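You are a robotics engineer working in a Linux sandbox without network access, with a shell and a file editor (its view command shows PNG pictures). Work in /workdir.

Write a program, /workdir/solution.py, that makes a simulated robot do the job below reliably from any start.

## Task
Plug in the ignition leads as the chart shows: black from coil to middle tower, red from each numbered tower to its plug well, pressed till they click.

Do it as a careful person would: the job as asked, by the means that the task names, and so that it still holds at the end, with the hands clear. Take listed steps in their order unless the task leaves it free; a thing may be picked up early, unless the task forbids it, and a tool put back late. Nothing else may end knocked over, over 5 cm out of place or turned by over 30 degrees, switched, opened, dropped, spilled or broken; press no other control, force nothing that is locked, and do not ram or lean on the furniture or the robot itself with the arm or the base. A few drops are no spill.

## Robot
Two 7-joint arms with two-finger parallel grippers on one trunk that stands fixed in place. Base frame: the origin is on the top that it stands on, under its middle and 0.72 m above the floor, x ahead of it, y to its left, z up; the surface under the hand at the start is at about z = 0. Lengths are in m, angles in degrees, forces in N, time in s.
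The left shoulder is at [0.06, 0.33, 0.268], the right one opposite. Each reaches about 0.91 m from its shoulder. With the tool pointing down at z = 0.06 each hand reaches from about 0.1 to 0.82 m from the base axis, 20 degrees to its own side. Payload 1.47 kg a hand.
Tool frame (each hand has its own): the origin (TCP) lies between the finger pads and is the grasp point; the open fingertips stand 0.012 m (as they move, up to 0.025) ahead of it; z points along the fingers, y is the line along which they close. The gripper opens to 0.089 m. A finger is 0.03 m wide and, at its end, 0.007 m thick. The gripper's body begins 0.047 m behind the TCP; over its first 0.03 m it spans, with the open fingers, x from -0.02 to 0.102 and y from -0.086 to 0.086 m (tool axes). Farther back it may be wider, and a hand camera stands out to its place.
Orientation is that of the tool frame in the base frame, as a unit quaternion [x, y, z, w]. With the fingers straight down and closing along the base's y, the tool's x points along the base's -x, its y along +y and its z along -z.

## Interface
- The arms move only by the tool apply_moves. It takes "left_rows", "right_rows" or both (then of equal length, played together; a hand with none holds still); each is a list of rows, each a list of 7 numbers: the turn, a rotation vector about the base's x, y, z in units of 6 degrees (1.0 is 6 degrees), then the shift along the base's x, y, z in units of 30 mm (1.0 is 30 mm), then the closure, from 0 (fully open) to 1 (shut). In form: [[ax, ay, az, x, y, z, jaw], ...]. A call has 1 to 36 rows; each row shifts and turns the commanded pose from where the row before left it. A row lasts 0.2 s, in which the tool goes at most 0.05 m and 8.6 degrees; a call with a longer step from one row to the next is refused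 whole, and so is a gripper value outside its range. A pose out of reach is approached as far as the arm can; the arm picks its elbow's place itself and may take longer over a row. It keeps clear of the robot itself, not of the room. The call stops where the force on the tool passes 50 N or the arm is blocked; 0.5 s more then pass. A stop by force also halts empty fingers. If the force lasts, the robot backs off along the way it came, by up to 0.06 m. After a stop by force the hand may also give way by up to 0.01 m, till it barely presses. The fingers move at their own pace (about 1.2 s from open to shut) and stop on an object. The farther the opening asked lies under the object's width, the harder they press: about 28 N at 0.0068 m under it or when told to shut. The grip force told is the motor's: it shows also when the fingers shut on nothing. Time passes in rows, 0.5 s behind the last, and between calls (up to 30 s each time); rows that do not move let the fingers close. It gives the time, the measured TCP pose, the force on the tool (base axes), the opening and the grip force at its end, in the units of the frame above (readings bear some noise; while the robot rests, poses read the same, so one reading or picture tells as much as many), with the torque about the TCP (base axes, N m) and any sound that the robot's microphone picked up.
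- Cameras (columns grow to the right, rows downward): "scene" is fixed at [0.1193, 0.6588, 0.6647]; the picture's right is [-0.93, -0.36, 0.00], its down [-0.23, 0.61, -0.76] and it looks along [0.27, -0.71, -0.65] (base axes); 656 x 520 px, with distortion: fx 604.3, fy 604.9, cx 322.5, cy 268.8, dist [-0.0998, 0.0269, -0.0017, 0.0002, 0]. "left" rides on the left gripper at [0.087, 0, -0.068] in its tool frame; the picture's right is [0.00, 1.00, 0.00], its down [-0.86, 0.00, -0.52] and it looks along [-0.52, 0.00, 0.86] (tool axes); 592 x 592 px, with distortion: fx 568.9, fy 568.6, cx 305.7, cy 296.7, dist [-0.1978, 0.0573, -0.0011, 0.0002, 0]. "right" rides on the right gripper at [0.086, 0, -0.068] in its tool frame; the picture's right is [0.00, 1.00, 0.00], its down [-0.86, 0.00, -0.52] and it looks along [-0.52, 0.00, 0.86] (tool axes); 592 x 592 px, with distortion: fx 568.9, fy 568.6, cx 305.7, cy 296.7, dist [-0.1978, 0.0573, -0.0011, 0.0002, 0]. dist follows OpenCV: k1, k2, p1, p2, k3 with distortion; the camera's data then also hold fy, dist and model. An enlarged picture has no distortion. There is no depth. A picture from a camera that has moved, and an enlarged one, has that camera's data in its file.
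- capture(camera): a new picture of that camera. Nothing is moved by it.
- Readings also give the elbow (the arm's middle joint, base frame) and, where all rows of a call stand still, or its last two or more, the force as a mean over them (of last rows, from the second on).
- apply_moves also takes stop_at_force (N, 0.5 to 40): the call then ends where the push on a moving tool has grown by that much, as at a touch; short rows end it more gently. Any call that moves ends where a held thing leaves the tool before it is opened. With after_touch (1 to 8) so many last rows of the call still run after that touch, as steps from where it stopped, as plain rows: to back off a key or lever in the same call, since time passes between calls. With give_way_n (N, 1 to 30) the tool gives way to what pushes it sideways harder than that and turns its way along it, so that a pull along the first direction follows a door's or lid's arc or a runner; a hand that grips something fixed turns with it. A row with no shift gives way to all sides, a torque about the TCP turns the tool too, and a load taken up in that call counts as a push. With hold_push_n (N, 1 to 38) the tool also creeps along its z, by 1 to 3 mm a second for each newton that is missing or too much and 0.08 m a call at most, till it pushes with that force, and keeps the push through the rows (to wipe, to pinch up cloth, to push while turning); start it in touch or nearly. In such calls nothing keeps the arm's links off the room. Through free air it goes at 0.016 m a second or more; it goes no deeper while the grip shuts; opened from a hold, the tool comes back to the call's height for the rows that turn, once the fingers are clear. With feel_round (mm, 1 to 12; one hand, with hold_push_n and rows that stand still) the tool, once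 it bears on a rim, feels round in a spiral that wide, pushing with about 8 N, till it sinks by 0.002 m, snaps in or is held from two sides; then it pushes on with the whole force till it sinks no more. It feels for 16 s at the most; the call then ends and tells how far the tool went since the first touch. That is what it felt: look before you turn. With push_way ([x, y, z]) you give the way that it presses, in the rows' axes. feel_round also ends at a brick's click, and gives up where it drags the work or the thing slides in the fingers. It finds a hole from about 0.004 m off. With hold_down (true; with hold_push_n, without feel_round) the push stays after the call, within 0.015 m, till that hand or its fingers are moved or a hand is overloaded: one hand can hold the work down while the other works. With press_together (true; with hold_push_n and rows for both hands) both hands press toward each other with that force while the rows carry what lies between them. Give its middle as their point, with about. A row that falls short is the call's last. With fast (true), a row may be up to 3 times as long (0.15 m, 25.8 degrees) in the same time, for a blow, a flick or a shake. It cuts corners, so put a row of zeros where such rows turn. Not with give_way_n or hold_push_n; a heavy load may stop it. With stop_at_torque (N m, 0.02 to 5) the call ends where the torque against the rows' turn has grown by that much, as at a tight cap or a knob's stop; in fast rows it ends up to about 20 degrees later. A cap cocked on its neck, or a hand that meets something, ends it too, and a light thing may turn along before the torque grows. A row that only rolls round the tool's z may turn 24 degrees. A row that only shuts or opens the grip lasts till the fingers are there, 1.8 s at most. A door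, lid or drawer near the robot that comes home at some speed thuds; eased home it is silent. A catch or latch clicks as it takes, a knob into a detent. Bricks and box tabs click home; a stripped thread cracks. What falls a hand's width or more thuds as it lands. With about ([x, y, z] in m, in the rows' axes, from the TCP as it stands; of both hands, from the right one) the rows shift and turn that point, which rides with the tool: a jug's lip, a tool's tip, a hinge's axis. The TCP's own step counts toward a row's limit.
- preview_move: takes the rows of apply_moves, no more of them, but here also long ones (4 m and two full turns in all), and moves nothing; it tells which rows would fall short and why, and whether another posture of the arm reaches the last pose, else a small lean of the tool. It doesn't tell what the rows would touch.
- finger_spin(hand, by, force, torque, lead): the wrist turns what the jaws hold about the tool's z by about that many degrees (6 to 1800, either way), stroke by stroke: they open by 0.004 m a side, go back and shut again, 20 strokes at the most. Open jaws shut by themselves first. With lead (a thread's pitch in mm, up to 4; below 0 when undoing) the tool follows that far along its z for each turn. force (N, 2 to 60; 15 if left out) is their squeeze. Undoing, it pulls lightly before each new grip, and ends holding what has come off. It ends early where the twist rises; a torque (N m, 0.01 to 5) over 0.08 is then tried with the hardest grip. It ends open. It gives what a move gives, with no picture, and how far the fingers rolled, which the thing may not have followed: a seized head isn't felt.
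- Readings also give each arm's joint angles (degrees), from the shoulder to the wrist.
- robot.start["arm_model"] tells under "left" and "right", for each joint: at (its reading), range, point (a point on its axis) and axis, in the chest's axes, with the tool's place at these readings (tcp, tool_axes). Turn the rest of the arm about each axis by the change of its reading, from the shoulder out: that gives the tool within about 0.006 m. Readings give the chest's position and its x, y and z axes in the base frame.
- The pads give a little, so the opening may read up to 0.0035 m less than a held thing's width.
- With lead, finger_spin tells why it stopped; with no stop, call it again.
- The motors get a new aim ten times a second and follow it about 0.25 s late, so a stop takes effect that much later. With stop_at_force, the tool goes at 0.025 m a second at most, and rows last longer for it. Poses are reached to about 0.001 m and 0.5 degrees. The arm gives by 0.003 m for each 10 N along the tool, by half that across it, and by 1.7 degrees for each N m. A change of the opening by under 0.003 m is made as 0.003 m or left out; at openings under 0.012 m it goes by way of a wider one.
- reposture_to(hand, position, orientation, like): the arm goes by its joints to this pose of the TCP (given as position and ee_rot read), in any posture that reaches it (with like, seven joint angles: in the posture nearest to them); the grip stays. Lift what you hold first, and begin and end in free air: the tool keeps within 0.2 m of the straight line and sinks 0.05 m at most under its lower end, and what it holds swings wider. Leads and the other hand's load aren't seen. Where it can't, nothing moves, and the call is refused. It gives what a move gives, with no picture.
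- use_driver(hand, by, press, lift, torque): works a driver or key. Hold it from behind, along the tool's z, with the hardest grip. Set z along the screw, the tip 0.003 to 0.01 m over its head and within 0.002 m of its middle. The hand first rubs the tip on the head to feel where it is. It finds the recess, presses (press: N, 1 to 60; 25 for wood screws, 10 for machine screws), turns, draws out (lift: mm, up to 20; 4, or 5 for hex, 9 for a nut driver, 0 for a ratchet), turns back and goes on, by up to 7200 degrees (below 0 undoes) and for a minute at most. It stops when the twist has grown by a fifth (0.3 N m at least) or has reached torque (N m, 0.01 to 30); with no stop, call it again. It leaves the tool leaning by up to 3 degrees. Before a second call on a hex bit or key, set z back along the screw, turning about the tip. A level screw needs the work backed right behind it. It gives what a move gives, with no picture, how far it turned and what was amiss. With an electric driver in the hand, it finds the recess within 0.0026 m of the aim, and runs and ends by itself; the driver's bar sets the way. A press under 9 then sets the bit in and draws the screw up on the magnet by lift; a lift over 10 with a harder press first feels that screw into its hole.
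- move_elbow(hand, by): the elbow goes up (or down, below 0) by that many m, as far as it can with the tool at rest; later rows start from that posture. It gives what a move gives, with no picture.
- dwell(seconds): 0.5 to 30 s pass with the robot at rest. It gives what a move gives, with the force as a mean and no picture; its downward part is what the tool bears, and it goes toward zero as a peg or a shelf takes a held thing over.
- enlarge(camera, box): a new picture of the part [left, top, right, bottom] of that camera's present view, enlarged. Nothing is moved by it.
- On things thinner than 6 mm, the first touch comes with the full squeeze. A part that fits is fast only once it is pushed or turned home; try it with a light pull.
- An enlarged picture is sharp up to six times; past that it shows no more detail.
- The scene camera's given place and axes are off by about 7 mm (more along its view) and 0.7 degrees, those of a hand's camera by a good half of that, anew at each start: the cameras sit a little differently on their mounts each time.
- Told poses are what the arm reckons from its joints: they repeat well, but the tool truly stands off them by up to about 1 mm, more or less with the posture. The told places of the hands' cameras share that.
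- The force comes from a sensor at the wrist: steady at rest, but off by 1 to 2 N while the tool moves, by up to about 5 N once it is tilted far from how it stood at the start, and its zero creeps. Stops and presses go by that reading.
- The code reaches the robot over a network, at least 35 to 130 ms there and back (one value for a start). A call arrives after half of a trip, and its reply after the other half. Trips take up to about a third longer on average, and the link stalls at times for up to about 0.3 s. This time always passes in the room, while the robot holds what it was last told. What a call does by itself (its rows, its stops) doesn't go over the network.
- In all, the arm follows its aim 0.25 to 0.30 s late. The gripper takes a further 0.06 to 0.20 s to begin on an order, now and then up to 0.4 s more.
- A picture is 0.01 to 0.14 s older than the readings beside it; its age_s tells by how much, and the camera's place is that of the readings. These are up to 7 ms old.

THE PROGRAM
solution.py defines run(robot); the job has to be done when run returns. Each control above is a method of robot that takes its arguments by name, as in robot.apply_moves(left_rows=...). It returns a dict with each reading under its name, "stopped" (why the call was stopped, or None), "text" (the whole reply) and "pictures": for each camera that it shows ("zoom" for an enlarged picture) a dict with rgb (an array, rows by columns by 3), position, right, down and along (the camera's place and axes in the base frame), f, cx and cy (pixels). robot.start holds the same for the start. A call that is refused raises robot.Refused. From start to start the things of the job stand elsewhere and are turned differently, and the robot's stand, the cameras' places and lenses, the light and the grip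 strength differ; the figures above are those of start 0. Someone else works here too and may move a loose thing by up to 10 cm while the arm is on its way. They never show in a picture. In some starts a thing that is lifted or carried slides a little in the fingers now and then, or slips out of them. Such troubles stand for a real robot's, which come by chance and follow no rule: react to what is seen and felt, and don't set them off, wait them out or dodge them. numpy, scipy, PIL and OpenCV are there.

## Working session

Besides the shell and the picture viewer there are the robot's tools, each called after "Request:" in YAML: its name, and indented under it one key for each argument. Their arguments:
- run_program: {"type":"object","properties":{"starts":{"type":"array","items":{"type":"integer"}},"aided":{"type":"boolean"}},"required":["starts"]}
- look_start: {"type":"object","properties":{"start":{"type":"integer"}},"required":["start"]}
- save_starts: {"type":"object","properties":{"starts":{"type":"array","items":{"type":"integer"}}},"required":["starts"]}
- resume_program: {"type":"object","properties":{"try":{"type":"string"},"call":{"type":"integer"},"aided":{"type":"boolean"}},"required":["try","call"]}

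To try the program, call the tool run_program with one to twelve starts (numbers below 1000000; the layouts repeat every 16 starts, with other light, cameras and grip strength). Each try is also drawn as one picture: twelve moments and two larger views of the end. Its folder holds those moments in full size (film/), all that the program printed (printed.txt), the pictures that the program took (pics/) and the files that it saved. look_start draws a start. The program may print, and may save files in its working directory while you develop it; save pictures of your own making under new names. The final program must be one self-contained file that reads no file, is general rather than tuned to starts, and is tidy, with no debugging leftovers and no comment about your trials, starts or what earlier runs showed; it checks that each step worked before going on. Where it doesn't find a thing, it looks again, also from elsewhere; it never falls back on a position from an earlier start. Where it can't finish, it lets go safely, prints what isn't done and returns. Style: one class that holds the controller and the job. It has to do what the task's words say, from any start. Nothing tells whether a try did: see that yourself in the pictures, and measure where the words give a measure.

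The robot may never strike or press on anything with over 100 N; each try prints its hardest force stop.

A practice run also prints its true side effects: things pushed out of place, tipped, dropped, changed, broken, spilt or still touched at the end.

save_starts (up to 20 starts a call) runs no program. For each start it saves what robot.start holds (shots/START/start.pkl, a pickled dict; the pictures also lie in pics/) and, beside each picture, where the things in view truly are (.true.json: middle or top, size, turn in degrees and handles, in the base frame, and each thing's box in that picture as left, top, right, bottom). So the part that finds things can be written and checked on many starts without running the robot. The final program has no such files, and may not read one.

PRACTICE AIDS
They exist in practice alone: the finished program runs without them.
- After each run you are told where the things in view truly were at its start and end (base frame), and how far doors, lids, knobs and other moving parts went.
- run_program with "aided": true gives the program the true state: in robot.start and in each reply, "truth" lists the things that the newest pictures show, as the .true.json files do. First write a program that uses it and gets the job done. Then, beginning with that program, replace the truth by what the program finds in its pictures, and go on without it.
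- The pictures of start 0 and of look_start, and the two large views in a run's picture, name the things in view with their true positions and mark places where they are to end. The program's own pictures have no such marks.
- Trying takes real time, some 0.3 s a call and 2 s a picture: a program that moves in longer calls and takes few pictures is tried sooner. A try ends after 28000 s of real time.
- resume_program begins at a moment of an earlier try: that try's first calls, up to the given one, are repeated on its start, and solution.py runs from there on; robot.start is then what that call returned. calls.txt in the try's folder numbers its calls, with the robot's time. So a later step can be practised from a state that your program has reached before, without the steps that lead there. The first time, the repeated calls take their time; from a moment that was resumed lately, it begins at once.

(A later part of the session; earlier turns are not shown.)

Request:
run_program:
  starts: [433,434,435,436,437,438,439,440,441,442,443,445]

```text
start 433: the program ran to its end; ended at 698 s after 355 calls; force stops 0; side effects: none; picture: runs/029_start433/film.png
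truly, at the start (base frame, m): coil lead middle [0.193, 0.043, 0.005]; short lead boot middle [0.203, -0.097, 0.009], turned -178.0 degrees; spark plug lead middle [0.27, 0.118, 0.005]; long lead boot middle [0.235, -0.071, 0.009], turned -14.0 degrees; spark plug lead middle [0.265, 0.058, 0.011]; long lead boot middle [0.325, -0.125, 0.009], turned -163.0 degrees; spark plug lead middle [0.339, 0.032, 0.005]; short lead boot middle [0.33, 0.217, 0.009], turned 4.0 degrees; long lead boot middle [0.348, -0.16, 0.009], turned -175.0 degrees; ignition chart middle [0.609, 0.076, 0.133], turned -83.0 degrees; ignition rig middle [0.425, -0.013, 0.046], turned -86.0 degrees
truly, at the end (base frame, m): coil lead middle [0.433, 0.095, 0.175]; short lead boot middle [0.415, 0.147, 0.104], turned -73.0 degrees; short lead boot middle [0.422, 0.048, 0.102], turned -119.0 degrees; spark plug lead middle [0.431, -0.052, 0.179]; short lead boot middle [0.437, 0.024, 0.098], turned 39.0 degrees; long lead boot middle [0.432, -0.118, 0.063], turned -166.0 degrees; spark plug lead middle [0.439, -0.047, 0.16]; short lead boot middle [0.434, 0.075, 0.098], turned 113.0 degrees; long lead boot middle [0.435, -0.168, 0.063], turned 88.0 degrees; spark plug lead middle [0.411, -0.017, 0.181]; short lead boot middle [0.392, 0.047, 0.098], turned -32.0 degrees; long lead boot middle [0.429, -0.068, 0.063], turned -100.0 degrees; ignition rig middle [0.425, -0.013, 0.046], turned -86.0 degrees
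All leads are plugged in.
plugged 8 real 1573 s

start 434: the program ran to its end; ended at 786 s after 407 calls; force stops 0; side effects: none; picture: runs/029_start434/film.png
truly, at the start (base frame, m): coil lead middle [0.148, 0.037, 0.005]; short lead boot middle [0.171, 0.175, 0.009], turned 18.0 degrees; short lead boot middle [0.124, -0.1, 0.009], turned 168.0 degrees; spark plug lead middle [0.283, -0.16, 0.005]; short lead boot middle [0.267, 0.024, 0.009], turned 6.0 degrees; long lead boot middle [0.298, -0.353, 0.009], turned -173.0 degrees; spark plug lead middle [0.247, -0.021, 0.005]; short lead boot middle [0.25, 0.164, 0.009], turned 0.0 degrees; long lead boot middle [0.243, -0.214, 0.009], turned -179.0 degrees; spark plug lead middle [0.309, -0.073, 0.005]; short lead boot middle [0.294, 0.111, 0.009], turned 6.0 degrees; long lead boot middle [0.323, -0.265, 0.009], turned -174.0 degrees; ignition rig middle [0.403, -0.043, 0.046], turned -90.0 degrees; ignition chart middle [0.593, -0.015, 0.133], turned -86.0 degrees; fuse box lid middle [0.333, -0.585, 0.03], turned -86.0 degrees
truly, at the end (base frame, m): coil lead middle [0.416, 0.063, 0.176]; short lead boot middle [0.404, 0.117, 0.104], turned -78.0 degrees; short lead boot middle [0.404, 0.018, 0.102], turned -125.0 degrees; spark plug lead middle [0.414, -0.078, 0.162]; short lead boot middle [0.418, 0.044, 0.098], turned -1.0 degrees; long lead boot middle [0.402, -0.198, 0.063], turned -112.0 degrees; spark plug lead middle [0.408, -0.086, 0.179]; short lead boot middle [0.417, -0.007, 0.098], turned 36.0 degrees; long lead boot middle [0.402, -0.149, 0.063], turned -170.0 degrees; spark plug lead middle [0.39, -0.052, 0.181]; short lead boot middle [0.373, 0.019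, 0.098], turned -30.0 degrees; long lead boot middle [0.402, -0.099, 0.063], turned -140.0 degrees; ignition rig middle [0.403, -0.043, 0.046], turned -90.0 degrees
Setback: the left hand has no hold on its boot.
Setback: the left hand has no hold on its boot.
All leads are plugged in.
plugged 8 real 1610 s

start 435: the program ran to its end; ended at 647 s after 348 calls; force stops 0; side effects: none; picture: runs/029_start435/film.png
truly, at the start (base frame, m): coil lead middle [0.148, 0.074, 0.005]; short lead boot middle [0.134, 0.213, 0.009], turned 21.0 degrees; short lead boot middle [0.162, -0.064, 0.009], turned -176.0 degrees; spark plug lead middle [0.2, 0.028, 0.005]; short lead boot middle [0.217, 0.211, 0.009], turned -4.0 degrees; long lead boot middle [0.182, -0.164, 0.009], turned 177.0 degrees; spark plug lead middle [0.261, 0.126, 0.005]; short lead boot middle [0.274, 0.31, 0.009], turned -3.0 degrees; long lead boot middle [0.246, -0.067, 0.009], turned 178.0 degrees; spark plug lead middle [0.317, 0.006, 0.005]; short lead boot middle [0.327, 0.19, 0.009], turned -2.0 degrees; long lead boot middle [0.306, -0.187, 0.009], turned 179.0 degrees; ignition rig middle [0.415, 0.022, 0.046], turned -92.0 degrees; ignition chart middle [0.597, 0.042, 0.133], turned -91.0 degrees; scrap tray middle [0.274, 0.854, 0.013], turned -91.0 degrees
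truly, at the end (base frame, m): coil lead middle [0.429, 0.128, 0.176]; short lead boot middle [0.42, 0.182, 0.104], turned -79.0 degrees; short lead boot middle [0.418, 0.083, 0.102], turned -125.0 degrees; spark plug lead middle [0.405, 0.014, 0.18]; short lead boot middle [0.387, 0.084, 0.098], turned -2.0 degrees; long lead boot middle [0.413, -0.034, 0.063], turned -175.0 degrees; spark plug lead middle [0.425, -0.014, 0.162]; short lead boot middle [0.432, 0.109, 0.098], turned -29.0 degrees; long lead boot middle [0.41, -0.133, 0.063], turned -144.0 degrees; spark plug lead middle [0.42, -0.024, 0.179]; short lead boot middle [0.43, 0.057, 0.098], turned 21.0 degrees; long lead boot middle [0.412, -0.084, 0.063], turned -170.0 degrees; ignition rig middle [0.415, 0.022, 0.046], turned -92.0 degrees
All leads are plugged in.
plugged 8 real 1472 s

start 436: the program ran to its end; ended at 738 s after 374 calls; force stops 0; side effects: none; picture: runs/029_start436/film.png
truly, at the start (base frame, m): coil lead middle [0.11, -0.068, 0.005]; short lead boot middle [0.091, 0.07, 0.009], turned 36.0 degrees; short lead boot middle [0.128, -0.206, 0.009], turned -174.0 degrees; spark plug lead middle [0.193, -0.061, 0.005]; short lead boot middle [0.217, 0.122, 0.009], turned -6.0 degrees; long lead boot middle [0.168, -0.252, 0.009], turned 174.0 degrees; spark plug lead middle [0.235, -0.146, 0.005]; short lead boot middle [0.257, 0.037, 0.009], turned -6.0 degrees; long lead boot middle [0.211, -0.337, 0.009], turned 175.0 degrees; spark plug lead middle [0.299, -0.027, 0.005]; short lead boot middle [0.338, 0.154, 0.009], turned -11.0 degrees; long lead boot middle [0.257, -0.215, 0.009], turned 170.0 degrees; ignition chart middle [0.573,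 -0.152, 0.133], turned -98.0 degrees; fuse box lid middle [0.205, -0.643, 0.03], turned -98.0 degrees; ignition rig middle [0.381, -0.147, 0.046], turned -95.0 degrees
truly, at the end (base frame, m): coil lead middle [0.401, -0.04, 0.177]; short lead boot middle [0.394, 0.013, 0.104], turned -68.0 degrees; short lead boot middle [0.387, -0.086, 0.102], turned -106.0 degrees; spark plug lead middle [0.366, -0.155, 0.18]; short lead boot middle [0.356, -0.082, 0.098], turned -36.0 degrees; long lead boot middle [0.376, -0.202, 0.063], turned 160.0 degrees; spark plug lead middle [0.389, -0.183, 0.162]; short lead boot middle [0.402, -0.061, 0.098], turned -34.0 degrees; long lead boot middle [0.368, -0.301, 0.063], turned -129.0 degrees; spark plug lead middle [0.38, -0.192, 0.179]; short lead boot middle [0.398, -0.112, 0.098], turned 30.0 degrees; long lead boot middle [0.372, -0.252, 0.063], turned 161.0 degrees; ignition rig middle [0.381, -0.147, 0.046], turned -95.0 degrees; ignition chart middle [0.573, -0.152, 0.133], turned -98.0 degrees
All leads are plugged in.
plugged 8 real 1570 s

start 437: the program ran to its end; ended at 732 s after 365 calls; force stops 0; side effects: none; picture: runs/029_start437/film.png
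truly, at the start (base frame, m): coil lead middle [0.199, 0.078, 0.005]; short lead boot middle [0.198, 0.218, 0.009], turned 9.0 degrees; short lead boot middle [0.201, -0.061, 0.009], turned 178.0 degrees; spark plug lead middle [0.223, -0.014, 0.005]; short lead boot middle [0.27, 0.165, 0.009], turned 5.0 degrees; long lead boot middle [0.17, -0.199, 0.009], turned 168.0 degrees; spark plug lead middle [0.272, 0.067, 0.005]; short lead boot middle [0.301, 0.249, 0.009], turned 172.0 degrees; long lead boot middle [0.218, -0.118, 0.009], turned -22.0 degrees; spark plug lead middle [0.316, -0.038, 0.005]; short lead boot middle [0.378, 0.136, 0.009], turned -9.0 degrees; long lead boot middle [0.243, -0.216, 0.009], turned -31.0 degrees; ignition rig middle [0.452, -0.039, 0.046], turned -95.0 degrees; ignition chart middle [0.629, 0.017, 0.133], turned -94.0 degrees
truly, at the end (base frame, m): coil lead middle [0.473, 0.067, 0.176]; short lead boot middle [0.465, 0.121, 0.104], turned -66.0 degrees; short lead boot middle [0.458, 0.022, 0.102], turned -124.0 degrees; spark plug lead middle [0.454, -0.083, 0.179]; short lead boot middle [0.469, -0.004, 0.098], turned 32.0 degrees; long lead boot middle [0.443, -0.144, 0.063], turned -179.0 degrees; spark plug lead middle [0.461, -0.075, 0.162]; short lead boot middle [0.473, 0.047, 0.098], turned -33.0 degrees; long lead boot middle [0.439, -0.193, 0.063], turned -148.0 degrees; spark plug lead middle [0.441, -0.046, 0.18]; short lead boot middle [0.427, 0.025, 0.098], turned -6.0 degrees; long lead boot middle [0.447, -0.094, 0.063], turned -177.0 degrees; ignition rig middle [0.452, -0.039, 0.046], turned -95.0 degrees
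All leads are plugged in.
plugged 8 real 1555 s

start 438: the program ran to its end; ended at 682 s after 359 calls; force stops 0; side effects: none; picture: runs/029_start438/film.png
truly, at the start (base frame, m): coil lead middle [0.279, 0.097, 0.032]; short lead boot middle [0.153, 0.149, 0.009], turned 45.0 degrees; short lead boot middle [0.397, 0.046, 0.083], turned -177.0 degrees; spark plug lead middle [0.176, -0.047, 0.01]; short lead boot middle [0.126, 0.13, 0.008], turned -167.0 degrees; long lead boot middle [0.259, -0.22, 0.009], turned 28.0 degrees; spark plug lead middle [0.274, -0.029, 0.005]; short lead boot middle [0.243, 0.153, 0.009], turned 11.0 degrees; long lead boot middle [0.306, -0.219, 0.009], turned -168.0 degrees; spark plug lead middle [0.323, -0.02, 0.005]; short lead boot middle [0.29, 0.161, 0.009], turned 11.0 degrees; long lead boot middle [0.356, -0.211, 0.009], turned -168.0 degrees; ignition rig middle [0.414, 0.023, 0.046], turned -85.0 degrees; ignition chart middle [0.598, 0.057, 0.133], turned -81.0 degrees
truly, at the end (base frame, m): coil lead middle [0.417, 0.13, 0.176]; short lead boot middle [0.401, 0.183, 0.104], turned -43.0 degrees; short lead boot middle [0.41, 0.084, 0.102], turned -122.0 degrees; spark plug lead middle [0.399, 0.019, 0.182]; short lead boot middle [0.379, 0.082, 0.098], turned -95.0 degrees; long lead boot middle [0.418, -0.032, 0.063], turned -88.0 degrees; spark plug lead middle [0.424, -0.02, 0.179]; short lead boot middle [0.425, 0.06, 0.098], turned 41.0 degrees; long lead boot middle [0.423, -0.082, 0.063], turned -162.0 degrees; spark plug lead middle [0.429, -0.012, 0.162]; short lead boot middle [0.421, 0.111, 0.098], turned -28.0 degrees; long lead boot middle [0.427, -0.131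, 0.063], turned -130.0 degrees; ignition rig middle [0.414, 0.023, 0.046], turned -85.0 degrees
All leads are plugged in.
plugged 8 real 1482 s

start 439: the program ran to its end; ended at 700 s after 366 calls; force stops 0; side effects: none; picture: runs/029_start439/film.png
truly, at the start (base frame, m): coil lead middle [0.165, -0.17, 0.005]; short lead boot middle [0.136, -0.034, 0.009], turned 40.0 degrees; short lead boot middle [0.194, -0.306, 0.009], turned -170.0 degrees; spark plug lead middle [0.223, -0.048, 0.005]; short lead boot middle [0.186, 0.133, 0.009], turned 13.0 degrees; long lead boot middle [0.262, -0.237, 0.009], turned -166.0 degrees; spark plug lead middle [0.273, -0.082, 0.005]; short lead boot middle [0.236, 0.099, 0.009], turned 13.0 degrees; long lead boot middle [0.311, -0.271, 0.009], turned -166.0 degrees; spark plug lead middle [0.333, -0.133, 0.005]; short lead boot middle [0.291, 0.046, 0.009], turned 9.0 degrees; long lead boot middle [0.403, -0.312, 0.009], turned -153.0 degrees; ignition rig middle [0.401, -0.01, 0.046], turned -83.0 degrees; ignition chart middle [0.594, -0.01, 0.133], turned -79.0 degrees
truly, at the end (base frame, m): coil lead middle [0.398, 0.098, 0.176]; short lead boot middle [0.381, 0.15, 0.104], turned -63.0 degrees; short lead boot middle [0.394, 0.052, 0.102], turned -113.0 degrees; spark plug lead middle [0.391, -0.021, 0.18]; short lead boot middle [0.363, 0.048, 0.098], turned -17.0 degrees; long lead boot middle [0.408, -0.064, 0.063], turned 176.0 degrees; spark plug lead middle [0.411, -0.052, 0.179]; short lead boot middle [0.411, 0.028, 0.098], turned 54.0 degrees; long lead boot middle [0.414, -0.114, 0.063], turned -162.0 degrees; spark plug lead middle [0.416, -0.043, 0.162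]; short lead boot middle [0.404, 0.079, 0.098], turned -19.0 degrees; long lead boot middle [0.42, -0.163, 0.063], turned -126.0 degrees; ignition rig middle [0.401, -0.01, 0.046], turned -83.0 degrees
All leads are plugged in.
plugged 8 real 1526 s

start 440: the program ran to its end; ended at 721 s after 373 calls; force stops 0; side effects: none; picture: runs/029_start440/film.png
truly, at the start (base frame, m): coil lead middle [0.171, 0.1, 0.005]; short lead boot middle [0.195, 0.237, 0.009], turned -1.0 degrees; short lead boot middle [0.147, -0.038, 0.009], turned 168.0 degrees; spark plug lead middle [0.226, -0.108, 0.005]; short lead boot middle [0.187, 0.073, 0.009], turned -177.0 degrees; long lead boot middle [0.256, -0.298, 0.009], turned 6.0 degrees; spark plug lead middle [0.222, -0.043, 0.008]; short lead boot middle [0.254, 0.139, 0.008], turned -10.0 degrees; long lead boot middle [0.173, -0.23, 0.009], turned 166.0 degrees; spark plug lead middle [0.293, 0.073, 0.005]; short lead boot middle [0.312, 0.256, 0.009], turned -4.0 degrees; long lead boot middle [0.272, -0.119, 0.009], turned 176.0 degrees; ignition chart middle [0.575, -0.071, 0.133], turned -94.0 degrees; ignition rig middle [0.395, 0.01, 0.046], turned -97.0 degrees
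truly, at the end (base frame, m): coil lead middle [0.422, 0.115, 0.176]; short lead boot middle [0.416, 0.17, 0.104], turned -65.0 degrees; short lead boot middle [0.404, 0.071, 0.102], turned -131.0 degrees; spark plug lead middle [0.382, 0.004, 0.18]; short lead boot middle [0.373, 0.076, 0.098], turned -10.0 degrees; long lead boot middle [0.388, -0.044, 0.063], turned -178.0 degrees; spark plug lead middle [0.392, -0.032, 0.179]; short lead boot middle [0.414, 0.044, 0.098], turned 71.0 degrees; long lead boot middle [0.382, -0.094, 0.063], turned 117.0 degrees; spark plug lead middle [0.402, -0.025, 0.162]; short lead boot middle [0.421, 0.096, 0.098], turned -12.0 degrees; long lead boot middle [0.376, -0.143, 0.063], turned -124.0 degrees; ignition rig middle [0.395, 0.01, 0.046], turned -97.0 degrees
All leads are plugged in.
plugged 8 real 1554 s

start 441: the program ran to its end; ended at 766 s after 388 calls; force stops 1, the hardest at 94 N; side effects: none; picture: runs/029_start441/film.png
truly, at the start (base frame, m): coil lead middle [0.181, -0.042, 0.005]; short lead boot middle [0.159, 0.096, 0.009], turned 19.0 degrees; short lead boot middle [0.204, -0.18, 0.009], turned -173.0 degrees; spark plug lead middle [0.378, -0.129, 0.005]; short lead boot middle [0.328, 0.049, 0.008], turned 18.0 degrees; long lead boot middle [0.418, -0.318, 0.008], turned -169.0 degrees; spark plug lead middle [0.269, 0.046, 0.005]; short lead boot middle [0.258, 0.23, 0.009], turned 5.0 degrees; long lead boot middle [0.28, -0.147, 0.009], turned -174.0 degrees; spark plug lead middle [0.344, 0.106, 0.011]; short lead boot middle [0.39, 0.283, 0.009], turned -13.0 degrees; long lead boot middle [0.253, -0.06, 0.01], turned 164.0 degrees; ignition chart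 middle [0.607, 0.031, 0.133], turned -81.0 degrees; ignition rig middle [0.45, -0.04, 0.049], turned -81.0 degrees; fuse box lid middle [0.399, -0.559, 0.03], turned -81.0 degrees; main fuse middle [0.278, -0.532, 0.006], turned -81.0 degrees
truly, at the end (base frame, m): coil lead middle [0.459, 0.071, 0.175]; short lead boot middle [0.438, 0.122, 0.104], turned -47.0 degrees; short lead boot middle [0.451, 0.024, 0.102], turned -117.0 degrees; spark plug lead middle [0.446, -0.047, 0.181]; short lead boot middle [0.42, 0.021, 0.098], turned -23.0 degrees; long lead boot middle [0.464, -0.092, 0.063], turned -148.0 degrees; spark plug lead middle [0.467, -0.081, 0.179]; short lead boot middle [0.467, 0.0, 0.098], turned 48.0 degrees; long lead boot middle [0.47, -0.142, 0.063], turned -163.0 degrees; spark plug lead middle [0.473, -0.072, 0.161]; short lead boot middle [0.461, 0.051, 0.098], turned 29.0 degrees; long lead boot middle [0.476, -0.191, 0.063], turned 173.0 degrees; ignition rig middle [0.457, -0.038, 0.046], turned -83.0 degrees
All leads are plugged in.
plugged 8 real 1593 s

start 442: the program ran to its end; ended at 685 s after 376 calls; force stops 0; side effects: none; picture: runs/029_start442/film.png
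truly, at the start (base frame, m): coil lead middle [0.149, -0.04, 0.005]; short lead boot middle [0.109, 0.094, 0.009], turned 45.0 degrees; short lead boot middle [0.188, -0.173, 0.009], turned -166.0 degrees; spark plug lead middle [0.21, 0.021, 0.005]; short lead boot middle [0.157, 0.197, 0.009], turned 18.0 degrees; long lead boot middle [0.265, -0.165, 0.009], turned -162.0 degrees; spark plug lead middle [0.28, -0.06, 0.005]; short lead boot middle [0.258, 0.123, 0.009], turned 8.0 degrees; long lead boot middle [0.302, -0.252, 0.009], turned -171.0 degrees; spark plug lead middle [0.326, -0.076, 0.005]; short lead boot middle [0.307, 0.107, 0.009], turned 7.0 degrees; long lead boot middle [0.346, -0.268, 0.009], turned -172.0 degrees; ignition rig middle [0.423, 0.022, 0.046], turned -75.0 degrees; ignition chart middle [0.615, 0.021, 0.133], turned -80.0 degrees
truly, at the end (base frame, m): coil lead middle [0.406, 0.128, 0.176]; short lead boot middle [0.381, 0.177, 0.104], turned -53.0 degrees; short lead boot middle [0.407, 0.082, 0.102], turned -110.0 degrees; spark plug lead middle [0.414, 0.011, 0.18]; short lead boot middle [0.377, 0.074, 0.098], turned -6.0 degrees; long lead boot middle [0.437, -0.031, 0.063], turned -155.0 degrees; spark plug lead middle [0.443, -0.009, 0.162]; short lead boot middle [0.413, 0.11, 0.098], turned -4.0 degrees; long lead boot middle [0.464, -0.127, 0.063], turned -128.0 degrees; spark plug lead middle [0.439, -0.019, 0.179]; short lead boot middle [0.427, 0.061, 0.098], turned 61.0 degrees; long lead boot middle [0.45, -0.079, 0.063], turned -158.0 degrees; ignition rig middle [0.423, 0.022, 0.046], turned -75.0 degrees
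All leads are plugged in.
plugged 8 real 1532 s

start 443: the program ran to its end; ended at 685 s after 355 calls; force stops 0; side effects: none; picture: runs/029_start443/film.png
truly, at the start (base frame, m): coil lead middle [0.157, -0.053, 0.005]; short lead boot middle [0.173, 0.085, 0.009], turned 22.0 degrees; short lead boot middle [0.14, -0.192, 0.009], turned 171.0 degrees; spark plug lead middle [0.239, 0.155, 0.005]; long lead boot middle [0.273, -0.035, 0.008], turned -169.0 degrees; spark plug lead middle [0.258, 0.075, 0.013]; short lead boot middle [0.296, 0.255, 0.009], turned 167.0 degrees; long lead boot middle [0.237, -0.116, 0.008], turned -6.0 degrees; spark plug lead middle [0.285, -0.028, 0.005]; short lead boot middle [0.269, 0.156, 0.009], turned 6.0 degrees; long lead boot middle [0.301, -0.22, 0.009], turned -175.0 degrees; ignition rig middle [0.402, 0.027, 0.046], turned -80.0 degrees; ignition chart middle [0.587, 0.077, 0.133], turned -85.0 degrees
truly, at the end (base frame, m): coil lead middle [0.395, 0.136, 0.176]; short lead boot middle [0.375, 0.185, 0.104], turned -68.0 degrees; short lead boot middle [0.393, 0.088, 0.102], turned -94.0 degrees; spark plug lead middle [0.392, 0.016, 0.18]; short lead boot middle [0.362, 0.083, 0.098], turned -10.0 degrees; long lead boot middle [0.412, -0.027, 0.063], turned -162.0 degrees; spark plug lead middle [0.415, -0.016, 0.179]; short lead boot middle [0.41, 0.065, 0.098], turned 24.0 degrees; long lead boot middle [0.421, -0.077, 0.063], turned -157.0 degrees; spark plug lead middle [0.419, -0.005, 0.162]; short lead boot middle [0.401, 0.116, 0.098], turned 16.0 degrees; long lead boot middle [0.429, -0.125, 0.063], turned -110.0 degrees; ignition rig middle [0.402, 0.027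, 0.046], turned -80.0 degrees
All leads are plugged in.
plugged 8 real 1523 s

start 445: the program ran to its end; ended at 695 s after 374 calls; force stops 0; side effects: none; picture: runs/029_start445/film.png
truly, at the start (base frame, m): coil lead middle [0.175, 0.016, 0.005]; short lead boot middle [0.153, 0.154, 0.009], turned 38.0 degrees; short lead boot middle [0.198, -0.121, 0.009], turned -173.0 degrees; spark plug lead middle [0.236, 0.089, 0.005]; short lead boot middle [0.211, 0.272, 0.009], turned 9.0 degrees; long lead boot middle [0.262, -0.102, 0.009], turned -170.0 degrees; spark plug lead middle [0.273, 0.104, 0.005]; short lead boot middle [0.243, 0.286, 0.009], turned 11.0 degrees; long lead boot middle [0.304, -0.086, 0.009], turned -169.0 degrees; spark plug lead middle [0.323, 0.067, 0.005]; short lead boot middle [0.287, 0.248, 0.009], turned 13.0 degrees; long lead boot middle [0.361, -0.122, 0.009], turned -167.0 degrees; ignition rig middle [0.41, 0.143, 0.046], turned -78.0 degrees; ignition chart middle [0.6, 0.142, 0.133], turned -83.0 degrees
truly, at the end (base frame, m): coil lead middle [0.4, 0.249, 0.176]; short lead boot middle [0.378, 0.301, 0.104], turned -62.0 degrees; short lead boot middle [0.399, 0.204, 0.102], turned -113.0 degrees; spark plug lead middle [0.429, 0.111, 0.162]; short lead boot middle [0.407, 0.232, 0.098], turned -17.0 degrees; long lead boot middle [0.441, -0.008, 0.063], turned -128.0 degrees; spark plug lead middle [0.424, 0.101, 0.179]; short lead boot middle [0.417, 0.181, 0.098], turned 52.0 degrees; long lead boot middle [0.431, 0.04, 0.063], turned -159.0 degrees; spark plug lead middle [0.401, 0.132, 0.18]; short lead boot middle [0.368, 0.198, 0.098], turned 0.0 degrees; long lead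 boot middle [0.421, 0.089, 0.063], turned -159.0 degrees; ignition rig middle [0.41, 0.143, 0.046], turned -78.0 degrees
All leads are plugged in.
plugged 8 real 1560 s
```

```bash
cd /workdir && ls && grep -n "passed its limit" runs/029_start441/log.txt | head; ./evs.sh '029*' | tail -40; cat tr.sh evs.sh
```

```text
M0.pkl
air0.pkl
air16.pkl
armconst.py
build.sh
cov.pkl
d1.py
d2.py
d3.py
data
dev.py
devlib.py
e1.py
e2.py
e3.py
e4.py
e5.py
e6.py
e7.py
e8.py
e9.py
ev.sh
evs.sh
f1.txt
f2.txt
fake.py
fake2.py
fake3.py
fall.sh
g0.txt
g1.txt
g2.txt
g3.txt
k1.py
k2.py
k3.py
kin.py
last.sh
m1.py
mk.py
mont.py
o1.txt
o2.txt
off.py
p1.py
p2.py
p3.py
p4.py
pc.py
pf.py
pics
pk.py
pk2.py
rep.py
runs
shots
solution.py
src
src_014
src_017
src_020
src_021
src_022
src_023
src_027
start0
survey0.pkl
t_104.py
t_207.py
t_226.py
t_413.py
t_413b.py
t_418.py
t_aim.py
t_aim2.py
t_air.py
t_boot.py
t_chk.py
t_cov.py
t_cov0.py
t_cov2.py
t_cov3.py
t_cross.py
t_crowd.py
t_f0.py
t_gap0.py
t_hand.py
t_head.py
t_j6.py
t_lay.py
t_lg.py
t_loose.py
t_near.py
t_near_data.py
t_nw.py
t_nw2.py
t_prof.py
t_ref.py
t_ref2.py
t_ref3.py
t_ref4.py
t_rig.py
t_rig2.py
t_rigs.py
t_t3.py
t_t4.py
t_take.py
t_take2.py
t_tilt.py
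t_tip.py
tail.py
tr.sh
v
22: 26    60 NOTE left ['ease_rig_off'] ['stopped in row 27 (left hand): the force on the tool passed its limit at 94 N (the readings are from after the stop); the commanded pose is now the measured one']
254:pick L R |294:w1 feel click <334 > check_sockets>
== 029_start436
<0 > find_rig> 
93:pick L R |156:t3 grip[0.7, 0.0, 2.4]/6.1 feel click 
272:pick L R <361 > check_sockets>
== 029_start437
<0 > find_rig> 
22:pick L R |77:coil grip[0.5, 0.3, 2.1]/6.1 click 
94:pick L R |159:t3 feel click 
262:pick R L (30,0,0) <347 > check_sockets>
== 029_start438
<0 > find_rig> 
100:pick L R |141:w3 grip[-2.6, -1.6, -0.0]/-3.1 click |164:t3 grip[0.1, -0.7, 0.3]/6.3 click 
180:pick L R |217:w2 feel click r 
262:pick R L <345 > check_sockets>
== 029_start439
<0 > find_rig> 
179:pick R L r <217 right ['carry'] ["right hand out of reach, approached as far as the arm can: row 5 (row 5: the arm would meet the robot's bod> 
264:pick R L r r <303 right ['carry'] ["right hand out of reach, approached as far as the arm can: row 1 (row 1: the arm would meet the robot's bod> <349 > check_sockets>
== 029_start440
<0 > find_rig> 
22:pick L R |89:coil grip[-0.4, 0.9, 2.6]/6.5 click 
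103:pick R L (30,0,0) 
277:pick R r L <358 > check_sockets>
== 029_start441
<0 > find_rig> <21 > ease_rig_off left> <26 left ['ease_rig_off'] ['stopped in row 27 (left hand): the force on the tool passed its limit at 94 N (the readings are from > <27 > find_rig> spot_rig off 13.6 
291:pick L (0,0,-4) R <371 > check_sockets>
== 029_start442
<0 > find_rig> 
100:pick R L |143:w3 feel click 
275:pick R L <361 > check_sockets>
== 029_start443
<0 > find_rig> 
93:pick R L (30,0,0) |160:t3 feel click 
182:pick L R |218:w2 feel click 
260:pick R L <342 > check_sockets>
== 029_start445
<0 > find_rig> 
98:pick R L |162:t3 grip[1.2, -0.9, 6.9]/-1.7 click 
271:pick R (0,0,4) L <361 > check_sockets>
#!/bin/bash
# tr.sh run from to : full trace ; tr.sh run : events only
f=$(ls -d /workdir/runs/*$1 | tail -1)/log.txt
if [ -z "$2" ]; then grep -v '^ *[0-9]* *[0-9]*   \. ' $f | cut -c1-${W:-220}; else awk -v a=$2 -v b=$3 '$1>=a && $1<=b' $f | tr -s ' ' | cut -c1-${W:-170}; fi
#!/bin/bash
./ev.sh "$1" | sed -E 's/\|[0-9]+:(mid|coil|w[123]|t[123]) click//g; s/[0-9]+:REF\[[^]]*\][a-z_]*( |$)/r /g; s/[0-9]+:REF\[[^]]*\]REFUSED[^;]*; nothing moved [a-z_]*/r/g; s/ +/ /g' | grep -vE '^[0-9]+:pick (r )*[RL] (r )*[RL] *(r *)*$' | cut -c1-${W:-500}
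```

```bash
cd /workdir && cat src/70_job.py
```

```text
    # ------------------------------------------------------------------ the job

    def survey(self):
        """Views of the table from above, one from each empty hand; from elsewhere after each setback."""
        x, y, height = LOOKOUTS[self.setbacks % len(LOOKOUTS)]
        views = []
        for hand in HANDS:
            pose = self.looking_at(np.array([x, y * SIDE[hand], 0]), height, 180, -31)
            if self.setbacks and not self.held[OTHER[hand]]:
                self.park(OTHER[hand])
            if not self.held[hand] and self.travel(hand, *pose):
                self.set_opening(hand, FULL_OPENING)
                views.append(self.look(hand))
        return views

    def find_rig(self):
        """Find the rig. While all its sockets are open, they also tell how the cameras sit on the hands."""
        views = self.survey()
        self.rig = self.spot_rig(views) or self.rig
        if not self.rig:
            raise RuntimeError("the rig is not in sight")
        empty = [hand for hand in HANDS if not self.held[hand]]
        for hand in empty:
            if OTHER[hand] in empty:
                self.park(OTHER[hand])
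            for along, distance, heading, lean in RIG_VIEWS:
                target = self.rig.place + self.rig.axes @ (along * SIDE[hand], 0, 0.08)
                views.append(self.look_at(hand, target, distance, heading * SIDE[hand], lean))
        views, bare = list(filter(None, views)), len(empty) == 2 and not self.plugged
        rig = self.fit_rig(views, self.rig, calibrate=bare, level=not bare)
        if rig and not self.raised_ends(rig):
            rig = self.fit_rig(views, rig, calibrate=bare, level=True)
        if not rig:
            raise RuntimeError("the rig's sockets are not in sight")
        self.rig, self.rig_is_sure = rig, True
        self.first_rig = self.first_rig or Record(**vars(rig))

    @staticmethod
    def raised_ends(rig):
        """The hands on whose side the rig's front corner is off the table."""
        return [hand for hand in HANDS if (rig.place + rig.axes @ (-0.2 * SIDE[hand], -0.055, 0))[2] > 0.0033]

    def ease_rig_off(self, hand):
        """Nudge an end of the rig that stands on a lead off it, toward the chart."""
        self.nudges += 1
        front = np.array([-0.16 * SIDE[hand], -0.06, 0.04])
        axes = self.rig.axes @ leaning(90, 30)
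        fingertip = axes @ (-0.015, 0, 0.025)
        self.park(OTHER[hand])
        self.set_opening(hand, 0.004)
        if not self.travel(hand, self.rig.place + self.rig.axes @ front - fingertip, axes):
            raise RuntimeError(f"the {hand} hand has no way to the rig's raised end")
        self.rig_is_sure = False
        self.shift(hand, (rig_parts_distance(front) + 0.015 + 0.006 * self.nudges) * self.rig.axes[:, 1],
                   pace=0.002, stop_at_force=35)
        self.shift(hand, 0.02 * UP - 0.04 * self.rig.axes[:, 1], pace=0.012)

    def check_rig(self, views):
        rig = self.spot_rig(views)
        if rig and max(np.linalg.norm(self.socket(name, rig) - self.socket(name)) for name in SOCKETS) > 0.018:
            self.rig_is_sure = False
            raise RuntimeError("the rig has moved")

    def check_sockets(self):
        """Strike off the sockets that are seen to be open."""
        self.survey()
        for lead in LEADS:
            for hand, name in lead.items():
                view = self.close_look(hand, self.socket(name))
                if view and self.find_mouth(view, self.socket(name), 0.004, 1.5) is not None:
                    self.plugged.discard(name)

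    def next_step(self, lead):
        """Do what comes next for a lead, whatever state it is in."""
        to_plug = [hand for hand in ("right", "left") if lead[hand] not in self.plugged]
        empty = [hand for hand in to_plug if not self.held[hand]]
        if not self.rig_is_sure:
            if all(self.held.values()):
                self.hand_back()
            self.find_rig()
        elif len(empty) == 2 and self.raised_ends(self.rig) and self.nudges < 2:
            self.ease_rig_off(self.raised_ends(self.rig)[0])
        elif len(empty) == 2:
            for hand in HANDS:
                self.heading[lead[hand]] = self.easy_headings(hand, lead[hand])[0]
            self.pick_up(lead)
        elif empty and len(to_plug) == 2:
            self.take_hanging(empty[0], lead)
        elif empty:
            self.take_loose_end(empty[0], lead)
        else:
            self.plug(to_plug[0], lead)

    def attempt(self, step, *arguments):
        try:
            step(*arguments)
        except (RuntimeError, self.robot.Refused) as trouble:
            self.setbacks += 1
            print(f"Setback: {trouble}.")

    def fit_lead(self, lead):
        """Work on a lead till both its boots are home, or else put it down; tells whether they are."""
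        self.setbacks, self.dead_ends, self.waiting = 0, 0, WAITING[0]
        while not self.plugged.issuperset(lead.values()) and self.setbacks < MOST_SETBACKS:
            self.attempt(self.next_step, lead)
        self.attempt(self.lay_down, lead)
        for hand in HANDS[::-1]:
            if self.held[hand]:
                self.let_go(hand)
            self.attempt(self.park, hand)
        return self.plugged.issuperset(lead.values())

    def run(self):
        for _ in range(2):
            if all(self.fit_lead(lead) for lead in LEADS):
                self.setbacks = 0
                self.attempt(self.check_sockets)
            if len(self.plugged) == len(SOCKETS):
                print("All leads are plugged in.")
                return
        print("Not plugged in:", ", ".join(name for name in SOCKETS if name not in self.plugged))


def run(robot):
    LeadFitter(robot).run()
```

```bash
cd /workdir && W=260 ./tr.sh 029_start441 18 32; ls runs/029_start441 runs/029_start441/film | head -50; cat src/00_head.py
```

```text
 18 35 . repos right [444.7 -86.8 202.9] F [-0.1 0.2 -0.1] w 88.7/88.7 [ 33 -10 4 138 -20 39 56] ['look_at']
 20 37 . repos right [ 447.3 -167.3 175.8] F [0.2 0.3 0.2] w 88.7/88.7 [ 31 -12 -12 142 13 40 125] ['look_at']
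 21 37 fit_rig (array([450.4, -39.8, 2. ]), np.float64(-81.29)) {'left': array([ 2.4, 0.4, 10.1, -4.6, 0.1, 2.8]), 'right': array([ 1.5, -1.3, -0.6, -3.9, -2.1, 3. ])}
 21 37 > ease_rig_off left
 22 44 . repos right [ 300.2 -450.5 300.2] F [0.4 0.2 0.4] w 88.7/88.7 [ 2 -40 -24 135 -7 88 54] ['park']
 23 46 . apply left [300.1 450.5 299.9] F [ 0. -0.1 -0.2] w 4.7/88.7 [ 5 -41 -27 135 -9 88 56] ['ease_rig_off']
 24 52 . repos left [302.6 98.2 300.2] F [ 0.1 0.1 -0.5] w 4.7/88.7 [ 62 -34 1 141 -32 73 -98] ['ease_rig_off']
 25 54 . repos left [342.4 105.2 57.3] F [ 0. 0. -0.3] w 4.7/88.7 [ 70 -4 -26 157 -75 26 -58] ['ease_rig_off']
 26 60 . apply left [386.6 111.4 58.3] F [-4.2 1.5 4.4] w 4.7/88.7 [ 66 1 -29 152 -76 22 -63] ['ease_rig_off']
 26 60 NOTE left ['ease_rig_off'] ['stopped in row 27 (left hand): the force on the tool passed its limit at 94 N (the readings are from after the stop); the commanded pose is now the measured one']
 27 61 . apply left [346.9 105.6 78.2] F [ 0.2 0.1 -0.8] w 4.7/88.7 [ 69 -9 -25 158 -70 29 -65] ['ease_rig_off']
 27 61 > find_rig
 28 65 . repos left [251.7 170.2 397.9] F [ 0.1 -0.1 -0.5] w 4.7/88.7 [ 64 -60 1 141 -27 86 64] ['survey']
 29 67 . apply left [251.5 170.3 397. ] F [-0.1 0.1 -0.5] w 88.7/88.7 [ 64 -60 1 141 -27 86 64] ['survey']
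 31 69 . repos right [ 251.3 -169.3 397.6] F [ 0. -0.1 0. ] w 88.7/88.7 [ 46 -62 9 142 -16 80 52] ['survey']
 32 69 spot_rig off 13.6
runs/029_start441:
calls.txt
film
film.png
log.pkl
log.txt
pics
printed.txt
solution.py

runs/029_start441/film:
00_0s.png
01_23s.png
02_65s.png
03_88s.png
04_118s.png
05_168s.png
06_243s.png
07_310s.png
08_382s.png
09_490s.png
10_681s.png
11_766s.png
"""Plug in the ignition leads: black from the coil to the middle tower, red from each tower to its well.

One hand lifts a lead by a boot and holds it up, the other takes the boot that hangs free, and each
then presses its boot into its socket. The hands lean by 45 degrees against the boots, so that a
boot taken off the table can stand upright without a change of grip.

A boot's place is the middle of its shoulder (the face that seats on a socket), and its axis points
to its tip. The rig's frame has x from the coil to the wells and y toward the chart.
"""
from functools import partial
from types import SimpleNamespace as Record

import cv2
import numpy as np
from scipy.optimize import least_squares
from scipy.spatial.transform import Rotation

HANDS = ("left", "right")
OTHER = {"left": "right", "right": "left"}
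SIDE = {"left": 1, "right": -1}
UP = np.array([0.0, 0.0, 1.0])
MOST_BEND = np.array([175, 175, 175, 175, 175, 140, 175])  # degrees, for each joint

# The hand, in its tool frame.
FULL_OPENING = 0.0888
CAMERA_PLACE = np.array([0.0865, 0.0, -0.0677])
CAMERA_LOOK = np.array([-0.517, 0.0, 0.856])
HAND_BALLS = np.array([  # x, y, z, radius; the fingers come first
    [0, 0.016, 0.004, 0.012], [0, -0.016, 0.004, 0.012],
    [0, 0.03, -0.025, 0.016], [0, -0.03, -0.025, 0.016],
    [0, 0.052, -0.047, 0.013], [0, -0.052, -0.047, 0.013],
    [0, 0.025, -0.07, 0.03], [0, -0.025, -0.07, 0.03],
    [0, 0.02, -0.105, 0.035], [0, -0.02, -0.105, 0.035],
    [-0.04, 0, -0.098, 0.024], [0.093, 0, -0.083, 0.021], [0.06, 0, -0.108, 0.012],
    [0, 0, -0.14, 0.05], [0, 0, -0.195, 0.052], [0, 0, -0.25, 0.06]])
FINGER_CORNERS = np.array([  # y counts from the pad
    [x, y, z] for x in (-0.015, 0.015)
    for y, z in ((0, 0.025), (0.008, 0.025), (0.015, 0.011), (0.035, -0.022), (0, -0.022))])
GRIP = Record(place=np.array([0.007, 0.0, 0.0354]), axis=np.array([1.0, 0.0, 1.0]) / np.sqrt(2))
GRIP_BACK = 0.0235  # from the shoulder to the middle of the grip
GRIP_SIDE = np.array([1.0, 0.0, -1.0]) / np.sqrt(2)  # from a held boot toward the hand

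# The boots.
BODY_RADIUS = 0.0085
CONE_PROFILE = ((-0.0285, 0.0063), (-0.033, 0.005), (-0.039, 0.0035))
KINDS = {  # a lead that is held by one boot, tilted by showing_tilt, lets the other hang lower by its sag
    "black": Record(body="dark", tip="brass", tip_length=0.013, tip_radius=0.004,
                    lead_length=0.305, showing_tilt=45, sag=0.07),
    "short": Record(body="red", tip="brass", tip_length=0.013, tip_radius=0.004,
                    lead_length=0.395, showing_tilt=25, sag=0.17),
    "long": Record(body="red", tip="dark", tip_length=0.030, tip_radius=0.0058,
                   lead_length=0.395, showing_tilt=25, sag=0.17)}
CONTRAST = np.array([[0.25, 0.25, 0.25], [1, -1, 0], [0, 1.5, -1.5]], np.float32).T
LEAST_SCORE = 0.52

# The sockets' mouths in the rig's frame, the headings of the fingers that keep the hand clear of
# the boots that are in before, and the headings along which an empty hand can watch.
SOCKETS = {
    "coil": Record(place=(-0.160, 0.0, 0.093), kind="black", headings=(30, 10, 60), watch=(120, 100, 135)),
    "middle tower": Record(place=(-0.062, 0.0, 0.091), kind="black", headings=(150, 170, 110), watch=(60, 75, 45)),
    "tower 1": Record(place=(-0.062, -0.030, 0.087), kind="short", headings=(60, 90, 45), watch=(150, 135, 160)),
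    "tower 2": Record(place=(-0.036, 0.015, 0.087), kind="short", headings=(130, 120), watch=(198, 190, 184)),
    "tower 3": Record(place=(-0.088, 0.015, 0.087), kind="short", headings=(65,), watch=(192, 185, 115)),
    "well 1": Record(place=(0.055, 0.0, 0.0605), kind="long", headings=(100, 80), watch=(35, 20, 50)),
    "well 2": Record(place=(0.105, 0.0, 0.0605), kind="long", headings=(100, 75), watch=(35, 20, 50)),
    "well 3": Record(place=(0.155, 0.0, 0.0605), kind="long", headings=(130, 155, 90), watch=(35, 20, 50))}
LEADS = ({"left": "coil", "right": "middle tower"}, {"left": "tower 3", "right": "well 3"},
         {"left": "tower 2", "right": "well 2"}, {"left": "tower 1", "right": "well 1"})
WAITING = ((35, 15), (50, 32), (30, 48))  # from the waiting left hand: the right socket's bearing; its own heading
WAITING_DIP = 12  # degrees by which that hand looks down more steeply than with its boot upright
HOVER = 0.011
ROLLS = [(roll, 0, 0) for roll in (0, 30, -30, 60, -60)]
EASED_OPENING = 0.0215
STRICTLY, LOOSELY, FREELY = (0, 1), (14, 3), (28, 8)  # play in degrees, least number of stops
ANY_WAY = -np.inf
MOST_SETBACKS = 8
RIG_VIEWS = ((0, 0.3, -110, -25), (-0.05, 0.22, -175, -20), (-0.09, 0.2, -65, 15))  # along, distance, heading, lean
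LOOKOUTS = ((0.29, 0.17, 0.5), (0.23, 0.24, 0.4), (0.27, 0.12, 0.4), (0.38, 0.26, 0.5))  # x, y, camera height
LOOSE_VIEWS = ((0.2, 0.06, -10, 0), (0.12, 0.1, -50, 10), (0.16, 0, -110, -20), (0, 0.18, -90, 0),
               (-0.15, 0.1, -70, 10))  # from the plugged end: toward the hand's side, to the front; heading, lean
RIG_BASE = ((0, 0, 0), (0.2, 0.055, 0.012))

GRID_STEP = 0.003
TABLE_GRID = np.stack(np.meshgrid(np.arange(0, 0.75, GRID_STEP), np.arange(-0.54, 0.54, GRID_STEP), 0), -1)[:, :, 0]


def unit(v):
    v = np.asarray(v, float)
    return v / np.maximum(np.linalg.norm(v, axis=-1, keepdims=True), 1e-12)


def turn(axis, degrees):
    return Rotation.from_rotvec(unit(axis) * degrees, degrees=True).as_matrix()


def turn_between(start, end):
    """The rotation vector, in degrees and base axes, that takes one orientation to another."""
    return Rotation.from_matrix(end @ np.swapaxes(start, -1, -2)).as_rotvec(degrees=True)


def pose_between(start, end, share):
    spin = Rotation.from_rotvec(share * turn_between(start[1], end[1]), degrees=True)
    return start[0] + share * (end[0] - start[0]), spin.as_matrix() @ start[1]


def frame_of(axis, side):
    across = unit(np.cross(side, axis))
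    return np.column_stack([axis, across, np.cross(axis, across)])


def heading_of(v):
    return np.degrees(np.arctan2(v[1], v[0]))


def leaning(heading, lean):
    """Tool axes with the fingers swung up from straight down toward a heading, the camera behind."""
    return turn(UP, heading) @ turn((0, 1, 0), -lean) @ np.diag([-1.0, 1.0, -1.0])


def box_distance(points, middle, half):
    out = np.abs(points - middle) - half
    return np.linalg.norm(np.maximum(out, 0), axis=-1) + np.minimum(out.max(-1), 0)


def rig_parts_distance(local):
    """How far points in the rig's frame are from the plug cover, the coil and the distributor."""
    gaps = [box_distance(local, (0.105, 0, 0), (0.083, 0.038, 0.06))]
    for x, radius, top in ((-0.16, 0.028, 0.075), (-0.16, 0.01, 0.092), (-0.062, 0.045, 0.086)):
        gaps.append(np.maximum(np.hypot(local[..., 0] - x, local[..., 1]) - radius, local[..., 2] - top))
    return np.min(gaps, 0)


def cable_balls(first, second, kind, radius):
    """Balls along the bow that a lead makes between its two boots."""
    share = np.linspace(0, 1, 30)[:, None]
    for reach in np.arange(0.02, 0.4, 0.01):
        points = ((1 - share) ** 2 * ((1 + 2 * share) * first.place - 3 * share * reach * first.axis)
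                  + share ** 2 * ((3 - 2 * share) * second.place - 3 * (1 - share) * reach * second.axis))
        if np.linalg.norm(np.diff(points, axis=0), axis=1).sum() > KINDS[kind].lead_length:
            break
    return np.c_[points, np.full(len(points), radius)]


def cheapest(options):
    return min(filter(None, options), key=lambda option: option.cost, default=None)


def ramp(x, low, high):
    return np.clip((x - low) / (high - low), 0, 1)


def read_pixels(image, pixels):
    """The image at any array of pixel positions; zero outside it."""
    count = pixels.size // 2
    rows = np.resize(np.clip(pixels, -9, 9999).astype(np.float32), (count // 512 + 1, 512, 2))
    values = cv2.remap(image, rows, None, cv2.INTER_LINEAR).reshape(-1, *image.shape[2:])
    return values[:count].reshape(pixels.shape[:-1] + image.shape[2:])


class LeadFitter:
    """The controller and the job. A step that fails raises RuntimeError, and the job takes stock."""

    def __init__(self, robot):
        self.robot = robot
        self.reading = robot.start
        self.random = np.random.default_rng(0)
        self.arms = {hand: self.read_arm(hand) for hand in HANDS}
        self.jaw = {hand: 0.0 for hand in HANDS}
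        self.held = {hand: None for hand in HANDS}
        self.refused = {hand: np.zeros((0, 7)) for hand in HANDS}
        self.mount = {hand: np.zeros(6) for hand in HANDS}
        self.table_colour = {}
        self.rig = None
        self.first_rig = None
        self.rig_is_sure = False
        self.nudges = 0
        self.setbacks = 0
        self.dead_ends = 0
        self.misses = 0
        self.waiting = WAITING[0]
        self.heading = {}
        self.plugged = set()
        self.hanging = np.zeros((0, 4))
        self.handover = None
        self.tried = []
```

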